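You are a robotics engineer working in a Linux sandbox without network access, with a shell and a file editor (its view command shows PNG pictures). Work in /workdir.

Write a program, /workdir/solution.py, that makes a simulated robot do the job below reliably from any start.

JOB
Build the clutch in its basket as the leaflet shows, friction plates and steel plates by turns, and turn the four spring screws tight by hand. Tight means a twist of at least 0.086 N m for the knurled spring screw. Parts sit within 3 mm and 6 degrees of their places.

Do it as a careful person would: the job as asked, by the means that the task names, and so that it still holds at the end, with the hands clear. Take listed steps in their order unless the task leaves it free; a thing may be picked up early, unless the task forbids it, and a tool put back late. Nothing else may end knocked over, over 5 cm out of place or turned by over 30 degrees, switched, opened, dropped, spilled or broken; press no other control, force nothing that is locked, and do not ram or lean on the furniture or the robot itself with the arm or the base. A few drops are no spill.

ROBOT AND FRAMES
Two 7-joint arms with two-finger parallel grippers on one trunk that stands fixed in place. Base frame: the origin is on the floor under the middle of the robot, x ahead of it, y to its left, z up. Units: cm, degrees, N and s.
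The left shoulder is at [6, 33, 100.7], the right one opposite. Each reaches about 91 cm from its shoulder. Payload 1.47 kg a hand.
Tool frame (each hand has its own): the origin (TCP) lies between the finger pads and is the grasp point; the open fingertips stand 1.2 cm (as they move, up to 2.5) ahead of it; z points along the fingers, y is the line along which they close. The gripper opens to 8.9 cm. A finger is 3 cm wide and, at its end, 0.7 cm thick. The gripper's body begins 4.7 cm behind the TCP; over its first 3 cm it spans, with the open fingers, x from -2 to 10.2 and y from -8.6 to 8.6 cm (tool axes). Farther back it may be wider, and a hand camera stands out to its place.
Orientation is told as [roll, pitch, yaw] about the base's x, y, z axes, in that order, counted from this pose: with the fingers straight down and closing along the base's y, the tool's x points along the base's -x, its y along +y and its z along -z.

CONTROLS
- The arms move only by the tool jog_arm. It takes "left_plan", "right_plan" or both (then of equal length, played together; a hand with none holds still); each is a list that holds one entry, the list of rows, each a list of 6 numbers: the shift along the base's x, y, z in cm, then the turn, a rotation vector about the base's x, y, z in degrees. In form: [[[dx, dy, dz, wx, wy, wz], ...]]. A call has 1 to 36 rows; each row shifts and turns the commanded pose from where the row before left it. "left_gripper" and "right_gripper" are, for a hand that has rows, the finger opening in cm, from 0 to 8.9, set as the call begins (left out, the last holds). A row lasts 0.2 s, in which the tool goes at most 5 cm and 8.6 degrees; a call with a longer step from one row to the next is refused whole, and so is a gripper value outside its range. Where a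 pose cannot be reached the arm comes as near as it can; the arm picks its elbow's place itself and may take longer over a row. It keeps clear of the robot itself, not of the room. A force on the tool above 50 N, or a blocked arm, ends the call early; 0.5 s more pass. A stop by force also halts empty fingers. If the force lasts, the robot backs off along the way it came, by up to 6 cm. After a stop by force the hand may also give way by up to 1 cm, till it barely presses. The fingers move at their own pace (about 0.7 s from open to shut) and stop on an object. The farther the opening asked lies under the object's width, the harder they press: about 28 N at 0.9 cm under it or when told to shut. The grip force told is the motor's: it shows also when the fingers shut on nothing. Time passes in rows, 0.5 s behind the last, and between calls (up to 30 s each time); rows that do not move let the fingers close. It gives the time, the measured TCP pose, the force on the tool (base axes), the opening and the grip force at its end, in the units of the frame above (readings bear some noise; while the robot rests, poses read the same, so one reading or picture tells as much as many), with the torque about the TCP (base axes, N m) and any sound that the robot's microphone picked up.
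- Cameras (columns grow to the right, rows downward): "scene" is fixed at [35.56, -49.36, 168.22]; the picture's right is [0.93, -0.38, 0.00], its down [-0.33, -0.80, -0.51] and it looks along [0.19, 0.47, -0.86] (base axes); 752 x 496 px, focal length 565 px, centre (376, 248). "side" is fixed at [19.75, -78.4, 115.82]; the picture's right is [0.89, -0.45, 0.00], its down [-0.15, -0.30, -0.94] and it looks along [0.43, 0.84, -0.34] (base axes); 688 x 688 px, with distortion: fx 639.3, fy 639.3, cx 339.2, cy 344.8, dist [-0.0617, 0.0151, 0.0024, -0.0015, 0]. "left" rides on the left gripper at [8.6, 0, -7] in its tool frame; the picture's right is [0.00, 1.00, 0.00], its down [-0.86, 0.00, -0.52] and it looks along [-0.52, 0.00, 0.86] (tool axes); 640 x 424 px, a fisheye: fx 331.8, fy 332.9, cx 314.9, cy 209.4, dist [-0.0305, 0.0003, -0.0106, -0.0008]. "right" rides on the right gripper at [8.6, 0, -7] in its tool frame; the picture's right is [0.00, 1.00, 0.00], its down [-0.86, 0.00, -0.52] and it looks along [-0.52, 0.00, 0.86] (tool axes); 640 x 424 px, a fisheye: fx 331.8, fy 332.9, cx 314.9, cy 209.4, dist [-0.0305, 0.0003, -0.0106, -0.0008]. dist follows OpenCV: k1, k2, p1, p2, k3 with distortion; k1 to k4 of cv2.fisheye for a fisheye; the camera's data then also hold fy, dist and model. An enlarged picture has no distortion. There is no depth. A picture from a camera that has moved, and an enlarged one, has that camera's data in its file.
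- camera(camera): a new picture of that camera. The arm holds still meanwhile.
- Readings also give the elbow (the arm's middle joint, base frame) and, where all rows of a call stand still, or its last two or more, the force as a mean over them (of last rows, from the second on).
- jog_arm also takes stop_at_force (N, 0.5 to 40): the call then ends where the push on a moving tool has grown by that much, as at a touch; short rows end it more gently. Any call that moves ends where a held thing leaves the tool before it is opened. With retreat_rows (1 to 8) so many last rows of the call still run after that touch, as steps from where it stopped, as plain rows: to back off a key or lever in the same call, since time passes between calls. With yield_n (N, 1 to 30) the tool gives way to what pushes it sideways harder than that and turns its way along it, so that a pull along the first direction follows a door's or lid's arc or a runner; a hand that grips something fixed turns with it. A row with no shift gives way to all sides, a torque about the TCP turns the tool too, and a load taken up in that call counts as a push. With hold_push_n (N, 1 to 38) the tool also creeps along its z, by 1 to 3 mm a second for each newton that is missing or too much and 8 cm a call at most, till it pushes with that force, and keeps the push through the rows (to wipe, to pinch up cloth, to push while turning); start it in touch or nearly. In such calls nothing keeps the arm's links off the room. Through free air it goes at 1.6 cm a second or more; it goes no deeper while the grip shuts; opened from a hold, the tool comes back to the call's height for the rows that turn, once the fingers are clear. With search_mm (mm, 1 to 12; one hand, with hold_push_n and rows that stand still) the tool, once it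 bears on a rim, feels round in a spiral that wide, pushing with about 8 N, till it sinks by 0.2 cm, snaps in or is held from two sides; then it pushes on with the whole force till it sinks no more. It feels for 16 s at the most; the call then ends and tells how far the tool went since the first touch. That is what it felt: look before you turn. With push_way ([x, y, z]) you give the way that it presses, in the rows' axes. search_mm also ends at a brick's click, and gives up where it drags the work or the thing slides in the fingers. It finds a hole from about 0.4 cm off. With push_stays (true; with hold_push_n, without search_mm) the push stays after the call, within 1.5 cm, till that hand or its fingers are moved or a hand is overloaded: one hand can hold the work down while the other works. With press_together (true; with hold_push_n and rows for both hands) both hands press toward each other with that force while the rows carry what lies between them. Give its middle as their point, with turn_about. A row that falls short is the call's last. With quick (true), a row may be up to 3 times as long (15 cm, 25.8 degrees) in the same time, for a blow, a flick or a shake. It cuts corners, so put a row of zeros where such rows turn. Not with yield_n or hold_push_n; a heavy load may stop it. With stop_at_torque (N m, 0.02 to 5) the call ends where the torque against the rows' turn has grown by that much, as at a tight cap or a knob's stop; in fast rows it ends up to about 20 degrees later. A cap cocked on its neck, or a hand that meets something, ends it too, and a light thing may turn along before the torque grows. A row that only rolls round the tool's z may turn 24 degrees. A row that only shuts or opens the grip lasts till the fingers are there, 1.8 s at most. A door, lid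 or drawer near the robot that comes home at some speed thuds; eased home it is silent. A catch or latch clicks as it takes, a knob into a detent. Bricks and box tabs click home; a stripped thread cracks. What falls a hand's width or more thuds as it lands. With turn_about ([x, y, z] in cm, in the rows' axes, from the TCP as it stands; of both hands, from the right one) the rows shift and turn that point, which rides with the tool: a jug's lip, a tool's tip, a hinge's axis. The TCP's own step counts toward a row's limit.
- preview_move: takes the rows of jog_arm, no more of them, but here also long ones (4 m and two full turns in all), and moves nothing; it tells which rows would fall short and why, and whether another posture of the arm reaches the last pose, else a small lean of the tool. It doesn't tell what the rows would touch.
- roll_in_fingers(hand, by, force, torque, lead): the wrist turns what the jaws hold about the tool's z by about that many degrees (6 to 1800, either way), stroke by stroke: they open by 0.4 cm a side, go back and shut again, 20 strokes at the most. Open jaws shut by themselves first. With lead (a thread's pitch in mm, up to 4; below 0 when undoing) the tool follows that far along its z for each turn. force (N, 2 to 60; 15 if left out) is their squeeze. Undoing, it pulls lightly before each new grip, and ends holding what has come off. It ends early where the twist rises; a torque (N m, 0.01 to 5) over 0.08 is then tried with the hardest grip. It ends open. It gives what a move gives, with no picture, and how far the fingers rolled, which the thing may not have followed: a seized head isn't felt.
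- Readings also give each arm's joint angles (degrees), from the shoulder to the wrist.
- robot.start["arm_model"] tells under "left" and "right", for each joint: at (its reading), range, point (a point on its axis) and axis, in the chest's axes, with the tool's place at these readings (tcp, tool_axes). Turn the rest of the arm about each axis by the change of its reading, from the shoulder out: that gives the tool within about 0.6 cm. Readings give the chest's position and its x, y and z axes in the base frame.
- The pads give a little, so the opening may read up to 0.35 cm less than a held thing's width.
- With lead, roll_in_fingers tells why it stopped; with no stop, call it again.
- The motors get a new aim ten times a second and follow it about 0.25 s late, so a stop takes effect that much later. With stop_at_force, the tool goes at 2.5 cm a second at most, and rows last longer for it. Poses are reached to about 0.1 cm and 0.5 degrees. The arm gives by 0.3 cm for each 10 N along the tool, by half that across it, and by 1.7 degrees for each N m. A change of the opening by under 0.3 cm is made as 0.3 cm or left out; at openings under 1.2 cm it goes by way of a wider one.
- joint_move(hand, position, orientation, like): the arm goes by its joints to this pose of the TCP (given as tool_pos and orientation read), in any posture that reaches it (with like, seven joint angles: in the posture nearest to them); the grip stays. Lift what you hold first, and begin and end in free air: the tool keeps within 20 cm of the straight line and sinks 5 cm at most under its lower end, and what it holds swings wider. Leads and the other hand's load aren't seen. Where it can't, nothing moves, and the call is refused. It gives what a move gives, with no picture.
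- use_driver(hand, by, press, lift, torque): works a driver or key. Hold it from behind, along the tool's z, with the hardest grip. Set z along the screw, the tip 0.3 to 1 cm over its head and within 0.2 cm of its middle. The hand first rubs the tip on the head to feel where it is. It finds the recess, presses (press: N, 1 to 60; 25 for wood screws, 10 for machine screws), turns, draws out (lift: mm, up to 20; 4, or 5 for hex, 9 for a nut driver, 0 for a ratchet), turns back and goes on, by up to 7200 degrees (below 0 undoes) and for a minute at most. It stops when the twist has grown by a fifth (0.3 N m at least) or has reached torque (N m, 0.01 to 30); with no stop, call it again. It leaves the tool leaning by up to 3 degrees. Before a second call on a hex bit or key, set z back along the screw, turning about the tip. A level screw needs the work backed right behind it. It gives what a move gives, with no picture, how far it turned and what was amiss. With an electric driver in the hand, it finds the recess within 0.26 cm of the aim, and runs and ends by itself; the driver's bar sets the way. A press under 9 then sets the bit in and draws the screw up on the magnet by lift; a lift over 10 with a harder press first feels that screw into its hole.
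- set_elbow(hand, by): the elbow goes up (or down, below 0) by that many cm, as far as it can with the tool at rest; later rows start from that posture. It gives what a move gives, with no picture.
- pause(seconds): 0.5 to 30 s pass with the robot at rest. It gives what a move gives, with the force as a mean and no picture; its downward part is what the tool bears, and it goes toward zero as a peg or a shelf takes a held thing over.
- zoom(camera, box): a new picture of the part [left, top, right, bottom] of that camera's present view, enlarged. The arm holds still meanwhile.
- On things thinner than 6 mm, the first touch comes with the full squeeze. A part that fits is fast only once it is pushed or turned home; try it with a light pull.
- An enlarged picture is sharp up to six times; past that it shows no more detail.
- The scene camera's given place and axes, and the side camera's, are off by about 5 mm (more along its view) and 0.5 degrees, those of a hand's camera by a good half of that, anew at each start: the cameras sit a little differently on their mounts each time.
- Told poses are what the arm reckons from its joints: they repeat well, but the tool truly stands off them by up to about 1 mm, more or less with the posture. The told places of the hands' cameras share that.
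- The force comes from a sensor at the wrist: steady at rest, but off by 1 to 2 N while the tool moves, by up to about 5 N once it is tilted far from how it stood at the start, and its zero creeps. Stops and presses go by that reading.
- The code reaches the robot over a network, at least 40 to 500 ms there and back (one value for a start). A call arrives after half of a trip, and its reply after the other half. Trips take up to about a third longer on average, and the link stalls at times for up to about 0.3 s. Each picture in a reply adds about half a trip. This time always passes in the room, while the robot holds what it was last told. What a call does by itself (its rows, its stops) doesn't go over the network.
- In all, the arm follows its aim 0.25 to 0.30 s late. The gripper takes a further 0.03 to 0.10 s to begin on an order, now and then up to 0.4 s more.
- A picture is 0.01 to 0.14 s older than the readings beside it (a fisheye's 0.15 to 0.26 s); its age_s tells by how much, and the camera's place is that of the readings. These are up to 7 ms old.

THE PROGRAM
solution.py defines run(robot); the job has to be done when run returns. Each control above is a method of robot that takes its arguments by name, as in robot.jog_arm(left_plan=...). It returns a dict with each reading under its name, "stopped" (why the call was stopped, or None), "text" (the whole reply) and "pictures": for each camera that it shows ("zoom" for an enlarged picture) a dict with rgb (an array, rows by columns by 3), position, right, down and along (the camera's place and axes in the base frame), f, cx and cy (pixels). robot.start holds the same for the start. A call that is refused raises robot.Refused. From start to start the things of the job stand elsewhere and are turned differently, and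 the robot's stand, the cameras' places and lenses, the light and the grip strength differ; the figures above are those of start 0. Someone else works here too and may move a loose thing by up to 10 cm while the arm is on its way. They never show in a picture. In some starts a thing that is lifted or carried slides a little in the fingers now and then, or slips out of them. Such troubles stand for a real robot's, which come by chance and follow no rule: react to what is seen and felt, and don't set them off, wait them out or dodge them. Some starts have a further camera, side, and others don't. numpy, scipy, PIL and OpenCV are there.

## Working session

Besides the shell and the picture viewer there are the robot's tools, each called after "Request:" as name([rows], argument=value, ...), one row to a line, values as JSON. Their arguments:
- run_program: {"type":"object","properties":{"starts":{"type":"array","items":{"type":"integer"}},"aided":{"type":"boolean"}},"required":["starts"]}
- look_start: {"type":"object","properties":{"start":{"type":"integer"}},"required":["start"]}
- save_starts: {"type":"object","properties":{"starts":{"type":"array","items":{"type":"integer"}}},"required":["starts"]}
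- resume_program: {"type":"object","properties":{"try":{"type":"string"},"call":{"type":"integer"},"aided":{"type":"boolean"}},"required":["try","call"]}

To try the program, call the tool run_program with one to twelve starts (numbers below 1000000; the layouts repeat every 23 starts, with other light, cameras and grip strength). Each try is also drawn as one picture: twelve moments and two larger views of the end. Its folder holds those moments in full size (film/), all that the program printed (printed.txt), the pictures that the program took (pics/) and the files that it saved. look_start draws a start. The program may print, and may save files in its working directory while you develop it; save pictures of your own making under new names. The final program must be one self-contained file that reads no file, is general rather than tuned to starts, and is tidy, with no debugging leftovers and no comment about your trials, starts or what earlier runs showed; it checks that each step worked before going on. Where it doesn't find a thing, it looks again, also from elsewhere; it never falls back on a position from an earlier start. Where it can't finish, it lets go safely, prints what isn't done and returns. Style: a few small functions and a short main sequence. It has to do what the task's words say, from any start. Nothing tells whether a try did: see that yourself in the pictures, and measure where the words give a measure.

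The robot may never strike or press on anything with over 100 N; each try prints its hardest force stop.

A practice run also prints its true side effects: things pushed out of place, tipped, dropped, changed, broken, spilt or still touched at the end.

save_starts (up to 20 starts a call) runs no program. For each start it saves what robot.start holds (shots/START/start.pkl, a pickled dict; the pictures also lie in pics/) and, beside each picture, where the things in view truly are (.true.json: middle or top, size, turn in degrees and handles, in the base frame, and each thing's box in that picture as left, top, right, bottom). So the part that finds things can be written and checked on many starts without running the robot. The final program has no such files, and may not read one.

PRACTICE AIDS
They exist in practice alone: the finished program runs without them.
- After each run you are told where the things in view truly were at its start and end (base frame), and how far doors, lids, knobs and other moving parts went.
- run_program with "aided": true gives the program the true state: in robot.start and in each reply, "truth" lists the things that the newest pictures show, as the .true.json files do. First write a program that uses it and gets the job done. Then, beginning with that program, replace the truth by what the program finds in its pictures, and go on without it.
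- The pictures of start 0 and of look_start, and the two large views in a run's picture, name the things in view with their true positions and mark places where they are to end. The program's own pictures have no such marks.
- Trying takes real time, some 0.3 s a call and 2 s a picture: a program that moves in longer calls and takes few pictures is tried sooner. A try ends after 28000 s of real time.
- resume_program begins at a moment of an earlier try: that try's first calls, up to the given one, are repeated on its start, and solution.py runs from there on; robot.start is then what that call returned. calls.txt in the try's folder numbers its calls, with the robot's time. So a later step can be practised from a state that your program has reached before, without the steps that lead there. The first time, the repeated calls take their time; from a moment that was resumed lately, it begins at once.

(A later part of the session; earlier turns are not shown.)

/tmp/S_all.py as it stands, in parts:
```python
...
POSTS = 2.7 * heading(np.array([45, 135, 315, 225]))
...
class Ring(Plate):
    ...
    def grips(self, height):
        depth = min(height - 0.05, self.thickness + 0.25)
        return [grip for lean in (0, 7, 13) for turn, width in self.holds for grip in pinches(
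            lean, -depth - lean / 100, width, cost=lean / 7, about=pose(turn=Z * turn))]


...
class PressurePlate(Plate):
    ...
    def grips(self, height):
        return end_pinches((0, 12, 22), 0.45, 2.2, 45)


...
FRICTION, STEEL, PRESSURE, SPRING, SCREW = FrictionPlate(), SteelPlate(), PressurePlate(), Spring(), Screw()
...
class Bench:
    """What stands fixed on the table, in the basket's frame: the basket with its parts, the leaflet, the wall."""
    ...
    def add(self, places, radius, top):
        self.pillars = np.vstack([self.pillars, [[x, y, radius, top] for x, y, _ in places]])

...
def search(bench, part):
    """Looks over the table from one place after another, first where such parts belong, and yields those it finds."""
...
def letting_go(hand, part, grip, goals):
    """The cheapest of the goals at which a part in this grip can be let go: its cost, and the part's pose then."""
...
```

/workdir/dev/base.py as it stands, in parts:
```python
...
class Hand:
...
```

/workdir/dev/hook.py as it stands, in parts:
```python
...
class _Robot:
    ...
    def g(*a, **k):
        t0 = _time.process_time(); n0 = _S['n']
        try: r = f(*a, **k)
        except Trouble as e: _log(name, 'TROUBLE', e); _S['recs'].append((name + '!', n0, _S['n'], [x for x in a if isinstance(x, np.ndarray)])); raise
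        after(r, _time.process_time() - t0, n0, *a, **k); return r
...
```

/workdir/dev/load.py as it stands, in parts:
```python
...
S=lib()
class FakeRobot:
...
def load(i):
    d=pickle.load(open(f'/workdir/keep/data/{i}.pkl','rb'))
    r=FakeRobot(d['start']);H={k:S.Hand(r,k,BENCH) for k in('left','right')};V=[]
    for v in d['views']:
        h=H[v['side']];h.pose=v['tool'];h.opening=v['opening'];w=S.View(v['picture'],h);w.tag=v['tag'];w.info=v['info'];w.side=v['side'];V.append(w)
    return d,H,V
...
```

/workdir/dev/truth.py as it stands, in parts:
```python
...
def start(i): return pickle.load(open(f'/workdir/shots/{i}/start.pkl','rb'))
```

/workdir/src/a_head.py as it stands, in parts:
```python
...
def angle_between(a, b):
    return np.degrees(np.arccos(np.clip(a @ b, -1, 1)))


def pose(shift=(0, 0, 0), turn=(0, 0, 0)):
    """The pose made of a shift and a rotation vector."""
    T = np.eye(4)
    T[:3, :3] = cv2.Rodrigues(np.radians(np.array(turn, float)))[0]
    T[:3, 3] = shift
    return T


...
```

Request:
run_program(starts=[2,5,6,8,9,10,16,20], aided=true)

```text
start 2: the program ran to its end; ended at 1713 s after 480 calls; force stops 0; side effects: none; picture: runs/027_start2/film.png
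truly, at the start (base frame, cm): brown friction plate middle [52.3, 20.6, 75.5], turned -95.0 degrees; plain steel plate middle [55.8, -23.5, 75.5], turned -83.0 degrees; brown friction plate middle [53.6, 35.9, 75.5], turned -77.0 degrees; plain steel plate middle [54.6, -38.5, 75.5], turned -61.0 degrees; brown friction plate middle [67.7, 19.3, 75.5], turned -59.0 degrees; red pressure plate middle [66.3, 31.7, 76.4], turned 116.0 degrees; clutch spring middle [63.6, -13.2, 75.1], turned 17.0 degrees; clutch spring middle [66.0, -19.6, 75.1], turned -178.0 degrees; clutch spring middle [68.5, -32.8, 75.1], turned -127.0 degrees; clutch spring middle [80.8, -30.7, 75.1], turned -72.0 degrees; knurled spring screw middle [74.5, -21.4, 76.0], turned -90.0 degrees; knurled spring screw middle [85.3, -31.4, 75.0], turned 45.0 degrees; knurled spring screw middle [67.7, -28.2, 75.0], turned 106.0 degrees; knurled spring screw middle [66.0, -37.1, 75.0], turned 95.0 degrees; wooden plate rest middle [55.2, -31.0, 74.7], turned -94.0 degrees; drilled screw block middle [74.5, -28.0, 75.1], turned -90.0 degrees
truly, at the end (base frame, cm): brown friction plate middle [64.0, -1.1, 78.6], turned -90.0 degrees; plain steel plate middle [63.9, -1.0, 78.0], turned -59.0 degrees; brown friction plate middle [64.0, -1.1, 78.2], turned -90.0 degrees; plain steel plate middle [64.0, -1.0, 78.4], turned -60.0 degrees; brown friction plate middle [64.0, -1.0, 77.7], turned -45.0 degrees; red pressure plate middle [64.0, -1.0, 79.8], turned 89.0 degrees; clutch spring middle [62.0, 0.9, 80.7], turned 27.0 degrees; clutch spring middle [65.9, -3.0, 80.7], turned -161.0 degrees; clutch spring middle [62.1, -2.9, 80.7], turned -91.0 degrees; clutch spring middle [65.9, 0.9, 80.7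], turned -48.0 degrees; knurled spring screw middle [65.9, 0.9, 81.6], turned -30.0 degrees; knurled spring screw middle [62.1, 0.9, 81.6], turned -143.0 degrees; knurled spring screw middle [65.9, -2.9, 81.6], turned -47.0 degrees; knurled spring screw middle [62.1, -2.9, 81.6], turned -38.0 degrees; wooden plate rest middle [55.2, -31.0, 74.7], turned -94.0 degrees; wooden plate rest middle [52.9, 28.2, 74.7], turned -95.0 degrees
the spring has been moved; looking again
The clutch is built and its four screws are tight.

start 5: the program ran to its end; ended at 1720 s after 500 calls; force stops 0; side effects: none; picture: runs/027_start5/film.png
truly, at the start (base frame, cm): brown friction plate middle [49.5, 33.3, 75.5], turned -85.0 degrees; plain steel plate middle [49.8, -14.9, 75.5], turned -84.0 degrees; brown friction plate middle [48.2, 48.6, 75.5], turned -67.0 degrees; plain steel plate middle [48.6, -29.8, 75.5], turned -62.0 degrees; brown friction plate middle [65.0, 28.3, 75.5], turned -54.0 degrees; red pressure plate middle [66.6, 42.2, 76.4], turned -152.0 degrees; clutch spring middle [64.6, -7.4, 75.1], turned -150.0 degrees; clutch spring middle [58.7, -13.7, 75.1], turned -165.0 degrees; clutch spring middle [63.2, -19.3, 75.1], turned -37.0 degrees; clutch spring middle [58.6, -25.7, 75.1], turned 99.0 degrees; knurled spring screw middle [69.5, -11.4, 76.0], turned -90.0 degrees; knurled spring screw middle [79.2, -17.3, 75.0], turned 91.0 degrees; knurled spring screw middle [76.1, -23.1, 75.0], turned -11.0 degrees; knurled spring screw middle [69.5, -24.6, 76.0], turned -90.0 degrees; wooden plate rest middle [49.2, -22.3, 74.7], turned -95.0 degrees; wooden plate rest middle [48.9, 40.9, 74.7], turned -85.0 degrees
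truly, at the end (base frame, cm): brown friction plate middle [59.0, 9.1, 78.2], turned -90.0 degrees; plain steel plate middle [59.0, 9.0, 78.0], turned -60.0 degrees; brown friction plate middle [59.0, 9.0, 78.6], turned -90.0 degrees; plain steel plate middle [59.0, 9.0, 78.4], turned -60.0 degrees; brown friction plate middle [59.0, 8.9, 77.7], turned -45.0 degrees; red pressure plate middle [59.0, 8.9, 79.8], turned 180.0 degrees; clutch spring middle [61.0, 10.9, 80.7], turned -134.0 degrees; clutch spring middle [57.0, 7.1, 80.7], turned -148.0 degrees; clutch spring middle [61.0, 7.1, 80.7], turned -6.0 degrees; clutch spring middle [57.1, 11.0, 80.7], turned 128.0 degrees; knurled spring screw middle [57.1, 10.9, 81.6], turned -79.0 degrees; knurled spring screw middle [60.9, 7.1, 81.6], turned -179.0 degrees; knurled spring screw middle [57.1, 7.1, 81.6], turned -113.0 degrees; knurled spring screw middle [60.9, 10.9, 81.6], turned -54.0 degrees; wooden plate rest middle [48.9, 40.9, 74.7], turned -85.0 degrees; wooden plate rest middle [65.0, 36.0, 74.7], turned -90.0 degrees
The clutch is built and its four screws are tight.

start 6: the program ran to its end; ended at 1799 s after 503 calls; force stops 0; side effects: none; picture: runs/027_start6/film.png
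truly, at the start (base frame, cm): brown friction plate middle [55.6, 17.7, 75.5], turned -86.0 degrees; plain steel plate middle [56.6, -24.2, 75.5], turned -86.0 degrees; brown friction plate middle [54.5, 33.0, 75.5], turned -68.0 degrees; plain steel plate middle [54.7, -39.1, 75.5], turned -64.0 degrees; brown friction plate middle [70.0, 18.2, 75.5], turned -54.0 degrees; red pressure plate middle [64.6, 27.8, 76.2], turned -159.0 degrees; clutch spring middle [61.8, -13.8, 75.1], turned -106.0 degrees; clutch spring middle [75.4, -14.8, 75.1], turned 56.0 degrees; clutch spring middle [70.1, -22.9, 75.1], turned 12.0 degrees; clutch spring middle [66.1, -39.8, 75.1], turned -37.0 degrees; knurled spring screw middle [74.5, -21.4, 76.0], turned -90.0 degrees; knurled spring screw middle [70.8, -16.1, 75.0], turned 114.0 degrees; knurled spring screw middle [74.5, -30.2, 76.0], turned -90.0 degrees; knurled spring screw middle [87.2, -35.8, 75.0], turned -101.0 degrees; wooden plate rest middle [55.6, -31.7, 74.7], turned -97.0 degrees; wooden plate rest middle [55.0, 25.4, 74.7], turned -86.0 degrees
truly, at the end (base frame, cm): brown friction plate middle [64.0, -1.0, 78.6], turned -90.0 degrees; plain steel plate middle [64.0, -1.0, 78.0], turned -60.0 degrees; brown friction plate middle [64.0, -1.1, 77.7], turned -90.0 degrees; plain steel plate middle [64.0, -1.0, 78.4], turned -60.0 degrees; brown friction plate middle [64.0, -1.0, 78.2], turned -45.0 degrees; red pressure plate middle [64.0, -1.0, 79.8], turned -180.0 degrees; clutch spring middle [62.1, 0.9, 80.7], turned -89.0 degrees; clutch spring middle [65.9, -2.9, 80.7], turned 76.0 degrees; clutch spring middle [62.1, -3.0, 80.7], turned 31.0 degrees; clutch spring middle [65.9, 0.9, 80.7],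 turned -5.0 degrees; knurled spring screw middle [65.9, 0.9, 81.6], turned -48.0 degrees; knurled spring screw middle [65.9, -2.9, 81.6], turned -101.0 degrees; knurled spring screw middle [62.1, 0.9, 81.6], turned -50.0 degrees; knurled spring screw middle [62.1, -2.9, 81.6], turned 15.0 degrees; wooden plate rest middle [55.6, -31.7, 74.7], turned -97.0 degrees; wooden plate rest middle [55.0, 25.4, 74.7], turned -86.0 degrees
the screw has been moved; looking again
The clutch is built and its four screws are tight.

start 8: the program ran to its end; ended at 1611 s after 464 calls; force stops 0; side effects: none; picture: runs/027_start8/film.png
truly, at the start (base frame, cm): brown friction plate middle [53.8, 22.4, 75.5], turned -89.0 degrees; plain steel plate middle [53.7, -21.6, 75.5], turned -71.0 degrees; brown friction plate middle [53.6, 37.8, 75.5], turned -71.0 degrees; plain steel plate middle [55.7, -36.4, 75.5], turned -49.0 degrees; brown friction plate middle [70.0, 18.3, 75.5], turned -54.0 degrees; red pressure plate middle [68.9, 42.4, 75.9], turned -114.0 degrees; clutch spring middle [64.1, -21.3, 75.1], turned 16.0 degrees; clutch spring middle [70.1, -22.9, 75.1], turned 133.0 degrees; clutch spring middle [66.9, -31.7, 75.1], turned -108.0 degrees; clutch spring middle [79.3, -42.0, 75.1], turned 153.0 degrees; knurled spring screw middle [65.9, -13.6, 75.0], turned 137.0 degrees; knurled spring screw middle [82.9, -26.2, 75.0], turned -107.0 degrees; knurled spring screw middle [76.3, -27.9, 76.0], turned -91.0 degrees; knurled spring screw middle [73.0, -39.2, 75.0], turned -69.0 degrees; wooden plate rest middle [54.7, -29.0, 74.7], turned -82.0 degrees; wooden plate rest middle [53.7, 30.1, 74.7], turned -89.0 degrees
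truly, at the end (base frame, cm): brown friction plate middle [64.1, -1.1, 78.2], turned -90.0 degrees; plain steel plate middle [64.0, -1.0, 78.4], turned -59.0 degrees; brown friction plate middle [64.0, -1.1, 78.6], turned -90.0 degrees; plain steel plate middle [64.0, -1.1, 78.0], turned -60.0 degrees; brown friction plate middle [64.0, -1.0, 77.7], turned -45.0 degrees; red pressure plate middle [64.0, -1.1, 79.8], turned 180.0 degrees; clutch spring middle [62.1, -2.9, 80.7], turned 36.0 degrees; clutch spring middle [62.1, 0.8, 80.7], turned 154.0 degrees; clutch spring middle [66.0, -2.9, 80.7], turned -81.0 degrees; clutch spring middle [66.0, 0.9, 80.7], turned -167.0 degrees; knurled spring screw middle [65.9, -2.9, 81.6], turned -54.0 degrees; knurled spring screw middle [62.1, 0.9, 81.6], turned 149.0 degrees; knurled spring screw middle [65.9, 0.9, 81.6], turned -29.0 degrees; knurled spring screw middle [62.1, -2.9, 81.6], turned -58.0 degrees; wooden plate rest middle [53.7, 30.1, 74.7], turned -89.0 degrees; wooden plate rest middle [54.7, -29.0, 74.7], turned -82.0 degrees
The clutch is built and its four screws are tight.

start 9: the program ran to its end; ended at 1711 s after 493 calls; force stops 0; side effects: none; picture: runs/027_start9/film.png
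truly, at the start (base frame, cm): brown friction plate middle [52.4, 26.0, 75.5], turned -97.0 degrees; plain steel plate middle [52.9, -17.5, 75.5], turned -66.0 degrees; brown friction plate middle [54.3, 41.3, 75.5], turned -79.0 degrees; plain steel plate middle [56.2, -32.1, 75.5], turned -44.0 degrees; brown friction plate middle [70.0, 23.3, 75.5], turned -54.0 degrees; red pressure plate middle [70.3, 45.5, 76.0], turned 58.0 degrees; clutch spring middle [56.8, -7.5, 75.1], turned 167.0 degrees; clutch spring middle [67.4, -11.9, 75.1], turned -106.0 degrees; clutch spring middle [64.8, -18.3, 75.1], turned 136.0 degrees; clutch spring middle [66.9, -26.0, 75.1], turned 97.0 degrees; knurled spring screw middle [76.1, -7.3, 75.0], turned -33.0 degrees; knurled spring screw middle [74.5, -20.8, 76.0], turned -90.0 degrees; knurled spring screw middle [74.5, -25.2, 76.0], turned -90.0 degrees; knurled spring screw middle [70.7, -31.0, 75.0], turned -170.0 degrees; wooden plate rest middle [54.5, -24.8, 74.7], turned -77.0 degrees; drilled screw block middle [74.5, -23.0, 75.1], turned -90.0 degrees
truly, at the end (base frame, cm): brown friction plate middle [64.0, 4.0, 78.6], turned -90.0 degrees; plain steel plate middle [64.0, 4.0, 78.0], turned -60.0 degrees; brown friction plate middle [64.0, 4.0, 78.2], turned -90.0 degrees; plain steel plate middle [63.9, 3.9, 78.4], turned -60.0 degrees; brown friction plate middle [64.0, 4.0, 77.7], turned -45.0 degrees; red pressure plate middle [64.0, 4.0, 79.8], turned 0.0 degrees; clutch spring middle [65.9, 5.8, 80.7], turned 178.0 degrees; clutch spring middle [62.1, 5.8, 80.7], turned -95.0 degrees; clutch spring middle [62.1, 2.1, 80.7], turned 152.0 degrees; clutch spring middle [65.9, 2.1, 80.7], turned 124.0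 degrees; knurled spring screw middle [65.9, 2.1, 81.6], turned -99.0 degrees; knurled spring screw middle [65.9, 5.9, 81.6], turned -28.0 degrees; knurled spring screw middle [62.1, 5.9, 81.6], turned -18.0 degrees; knurled spring screw middle [62.1, 2.1, 81.6], turned 17.0 degrees; wooden plate rest middle [53.4, 33.6, 74.7], turned -97.0 degrees; wooden plate rest middle [54.5, -24.8, 74.7], turned -77.0 degrees
the arm was stopped on its way; looking again
The clutch is built and its four screws are tight.

start 10: the program ran to its end; ended at 1763 s after 527 calls; force stops 0; side effects: none; picture: runs/027_start10/film.png
truly, at the start (base frame, cm): brown friction plate middle [52.2, 28.4, 75.5], turned -102.0 degrees; plain steel plate middle [58.9, -17.7, 75.5], turned -88.0 degrees; brown friction plate middle [55.5, 43.4, 75.5], turned -84.0 degrees; plain steel plate middle [56.6, -32.5, 75.5], turned -66.0 degrees; brown friction plate middle [70.0, 23.3, 75.5], turned -54.0 degrees; red pressure plate middle [70.4, 41.6, 76.4], turned -74.0 degrees; clutch spring middle [76.2, 0.7, 75.1], turned 180.0 degrees; clutch spring middle [70.6, -20.5, 75.1], turned 168.0 degrees; clutch spring middle [67.9, -29.5, 75.1], turned -37.0 degrees; clutch spring middle [67.5, -24.4, 75.1], turned 169.0 degrees; knurled spring screw middle [75.1, -21.3, 76.0], turned -90.0 degrees; knurled spring screw middle [86.3, -21.4, 75.0], turned 74.0 degrees; knurled spring screw middle [75.1, -30.1, 76.0], turned -90.0 degrees; knurled spring screw middle [78.6, -36.2, 75.0], turned -123.0 degrees; wooden plate rest middle [57.8, -25.1, 74.7], turned -99.0 degrees; wooden plate rest middle [53.8, 35.9, 74.7], turned -102.0 degrees
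truly, at the end (base frame, cm): brown friction plate middle [64.0, 4.0, 78.6], turned -90.0 degrees; plain steel plate middle [64.0, 4.0, 78.0], turned -60.0 degrees; brown friction plate middle [64.0, 4.0, 78.2], turned -90.0 degrees; plain steel plate middle [64.0, 3.9, 78.4], turned -60.0 degrees; brown friction plate middle [64.1, 4.1, 77.7], turned -45.0 degrees; red pressure plate middle [64.0, 4.0, 79.8], turned -90.0 degrees; clutch spring middle [66.0, 5.8, 80.7], turned -179.0 degrees; clutch spring middle [65.9, 2.1, 80.7], turned -169.0 degrees; clutch spring middle [62.0, 5.9, 80.7], turned -16.0 degrees; clutch spring middle [62.2, 2.1, 80.7], turned -173.0 degrees; knurled spring screw middle [62.1, 5.9, 81.6], turned -22.0 degrees; knurled spring screw middle [65.9, 2.1, 81.6], turned -66.0 degrees; knurled spring screw middle [65.9, 5.9, 81.6], turned -21.0 degrees; knurled spring screw middle [62.1, 2.1, 81.6], turned -62.0 degrees; wooden plate rest middle [53.8, 35.9, 74.7], turned -102.0 degrees; wooden plate rest middle [57.8, -25.1, 74.7], turned -99.0 degrees
the steel plate is not in the hand as it should be; looking again
the steel plate is not in the hand as it should be; looking again
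The clutch is built and its four screws are tight.

start 16: the program ran to its end; ended at 1914 s after 487 calls; force stops 0; side effects: none; picture: runs/027_start16/film.png
truly, at the start (base frame, cm): brown friction plate middle [53.9, 27.9, 75.5], turned -89.0 degrees; plain steel plate middle [52.7, -13.4, 75.5], turned -74.0 degrees; brown friction plate middle [53.5, 43.3, 75.6], turned -71.0 degrees; plain steel plate middle [54.1, -28.3, 75.5], turned -52.0 degrees; brown friction plate middle [69.4, 28.1, 75.5], turned -53.0 degrees; red pressure plate middle [63.7, 39.2, 76.5], turned -6.0 degrees; clutch spring middle [64.5, -14.3, 75.1], turned 117.0 degrees; clutch spring middle [72.1, -10.3, 75.1], turned -72.0 degrees; clutch spring middle [70.7, -27.1, 75.1], turned 60.0 degrees; clutch spring middle [66.9, -22.9, 75.1], turned 137.0 degrees; knurled spring screw middle [73.8, -6.8, 75.3], turned -40.0 degrees; knurled spring screw middle [75.9, -24.2, 76.0], turned -87.0 degrees; knurled spring screw middle [76.2, -28.6, 76.0], turned -87.0 degrees; knurled spring screw middle [88.4, -27.5, 75.0], turned -129.0 degrees; wooden plate rest middle [53.4, -20.9, 74.7], turned -85.0 degrees; wooden plate rest middle [53.8, 35.6, 74.7], turned -89.0 degrees
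truly, at the end (base frame, cm): brown friction plate middle [63.9, 4.0, 78.2], turned -90.0 degrees; plain steel plate middle [64.0, 3.9, 78.4], turned -60.0 degrees; brown friction plate middle [64.0, 4.0, 78.6], turned -90.0 degrees; plain steel plate middle [64.0, 4.0, 78.0], turned -59.0 degrees; brown friction plate middle [64.0, 4.1, 77.7], turned -45.0 degrees; red pressure plate middle [64.0, 4.0, 79.8], turned -90.0 degrees; clutch spring middle [65.9, 2.1, 80.7], turned 133.0 degrees; clutch spring middle [65.9, 5.9, 80.7], turned -37.0 degrees; clutch spring middle [62.1, 5.9, 80.7], turned 82.0 degrees; clutch spring middle [62.1, 2.1, 80.7], turned 162.0 degrees; knurled spring screw middle [62.1, 2.1, 81.6], turned -163.0 degrees; knurled spring screw middle [62.1, 5.9, 81.6], turned -23.0 degrees; knurled spring screw middle [65.9, 5.9, 81.6], turned -14.0 degrees; knurled spring screw middle [65.9, 2.1, 81.6], turned -17.0 degrees; wooden plate rest middle [53.7, 35.6, 74.7], turned -89.0 degrees; wooden plate rest middle [69.3, 35.8, 74.7], turned -89.0 degrees
The clutch is built and its four screws are tight.

start 20: the program ran to its end; ended at 1851 s after 635 calls; force stops 0; side effects: none; picture: runs/027_start20/film.png
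truly, at the start (base frame, cm): brown friction plate middle [29.0, 30.6, 75.5], turned -88.0 degrees; plain steel plate middle [28.3, -3.8, 75.5], turned -79.0 degrees; brown friction plate middle [28.4, 46.0, 75.5], turned -70.0 degrees; plain steel plate middle [28.3, -18.8, 75.5], turned -57.0 degrees; brown friction plate middle [45.0, 33.3, 75.5], turned -54.0 degrees; red pressure plate middle [44.4, 52.5, 76.4], turned 78.0 degrees; clutch spring middle [38.0, 0.0, 75.1], turned 154.0 degrees; clutch spring middle [47.2, -0.7, 75.1], turned 37.0 degrees; clutch spring middle [40.4, -7.3, 75.1], turned 141.0 degrees; clutch spring middle [39.4, -26.5, 75.1], turned -180.0 degrees; knurled spring screw middle [45.8, -8.7, 76.0], turned -82.0 degrees; knurled spring screw middle [59.6, -13.1, 75.0], turned 16.0 degrees; knurled spring screw middle [66.1, -12.0, 75.0], turned -53.0 degrees; knurled spring screw middle [54.7, -23.4, 75.0], turned -81.0 degrees; leaflet middle [63.9, 14.0, 87.3], turned -90.0 degrees; wooden plate rest middle [28.3, -11.3, 74.7], turned -90.0 degrees
truly, at the end (base frame, cm): brown friction plate middle [39.0, 14.0, 78.7], turned -1.0 degrees; plain steel plate middle [38.9, 14.0, 78.4], turned 0.0 degrees; brown friction plate middle [39.0, 14.0, 77.7], turned -90.0 degrees; plain steel plate middle [38.9, 14.0, 78.0], turned 30.0 degrees; brown friction plate middle [39.0, 14.0, 78.2], turned -45.0 degrees; red pressure plate middle [39.0, 14.0, 79.8], turned 0.0 degrees; clutch spring middle [37.1, 15.8, 80.7], turned 166.0 degrees; clutch spring middle [41.0, 15.9, 80.7], turned 52.0 degrees; clutch spring middle [37.1, 12.2, 80.7], turned 161.0 degrees; clutch spring middle [40.9, 12.1, 80.7], turned -144.0 degrees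; knurled spring screw middle [40.9, 15.9, 81.6], turned -22.0 degrees; knurled spring screw middle [59.6, -13.1, 75.0], turned 16.0 degrees; knurled spring screw middle [61.7, -36.9, 75.0], turned 56.0 degrees; knurled spring screw middle [54.7, -23.4, 75.0], turned -81.0 degrees; wooden plate rest middle [45.0, 41.0, 74.7], turned -90.0 degrees; wooden plate rest middle [28.7, 38.3, 74.7], turned -88.0 degrees
the arm finds no clear way; looking again
the arm finds no clear way; looking again
The clutch is not finished: a screw is not in its place. The steps after that are not done.
```

```bash
cd /workdir && dev/py dev/summ.py 027 16 190
```

```text
== 027_start2 {'plan': 17, 'none': 1} [478 1703s] in
[274 621s] reach_for TROUBLE the spring has been moved
== 027_start5 {'plan': 18, 'none': 0} [499 1714s] in
[166 350s]   lower off 0.30 F [0.3 0.2 0.5] j [ 20.  32.   6. 100.  -5.  48.  12.]
== 027_start6 {'plan': 18, 'none': 2} [501 1789s] in
[342 948s]   lower off 0.26 F [-0.8 -0.4 -0.9] j [25. 34.  8. 91. -7. 43.  6.]
[379 1186s] reach_for TROUBLE the screw has been moved
[402 1244s]   lower off 0.37 F [-2.2  0.3 -1.9] j [   3.   63.    0.   79.   97.   95. -142.]
[403 1262s]    jog_arm ['the right tool went since the first touch: [-0.18, -0.02, -0.07]']
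== 027_start8 {'plan': 16, 'none': 0} [462 1602s] in
[208 448s]   lower off 0.26 F [ 0.1 -0.3  1.2] j [ 14.  38.  17.  95. -20.  27.  12.]
== 027_start9 {'plan': 18, 'none': 1} [492 1706s] in
[211 462s]   lower off 0.31 F [ 0.4 -0.3  0.5] j [36. 48. -4. 72.  4. 48.  2.]
[212 469s]    jog_arm ['the right tool went since the first touch: [-0.11, -0.1, -0.01]', 'stopped in row 5 (right hand): it sank and bears again, or is held from two sides']
[384 1151s]    jog_arm ['stopped in row 13 (right hand): the held thing left the tool']
[384 1151s] swing TROUBLE the arm was stopped on its way
[384 1151s] place TROUBLE the arm was stopped on its way
[398 1180s] inspect r screw q0.71 [ 76.52 -41.09  74.99] tilt 97 err [-0.08 -0.19 -0.01] true tilt 99 1.5s
[401 1190s]   reach_for q0.78 [ 76.52 -41.09  74.99] tilt 97 err [-0.08 -0.19 -0.01] true tilt 99 out [0. 0. 0.]
== 027_start10 {'plan': 20, 'none': 2} [526 1757s] in
[128 282s] refit TROUBLE the steel plate is not in the hand as it should be
[128 282s] pick TROUBLE the steel plate is not in the hand as it should be
[149 326s] refit TROUBLE the steel plate is not in the hand as it should be
[149 326s] pick TROUBLE the steel plate is not in the hand as it should be
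[349 745s]   lower off 0.27 F [-1.7 -0.9 -0.5] j [30. 46.  5. 71. -5. 51.  6.]
== 027_start16 {'plan': 18, 'none': 0} [486 1907s] in
[242 624s] inspect r spring q0.73 [62.01  5.91 81.08] tilt 1 err [-0.09  0.01  0.38] true tilt 0 1.1s
[336 1025s]   swing miss r [-0.05  0.21 -0.03  0.05 -0.04  0.54] [ 39.  36. -28. 100. -19.  27.  23.]
[339 1033s]   swing miss r [ 0.07 -0.16 -0.04 -0.2  -0.05 -0.1 ] [10. 46. -5. 75.  6. 47. -7.]
== 027_start20 {'plan': 39, 'none': 2} [632 1843s]   
[274 671s] route TROUBLE the arm finds no clear way
[274 671s] swing TROUBLE the arm finds no clear way
[274 671s] reach_for TROUBLE the arm finds no clear way
[293 732s] route TROUBLE the arm finds no clear way
[293 732s] swing TROUBLE the arm finds no clear way
[293 732s] reach_for TROUBLE the arm finds no clear way
```

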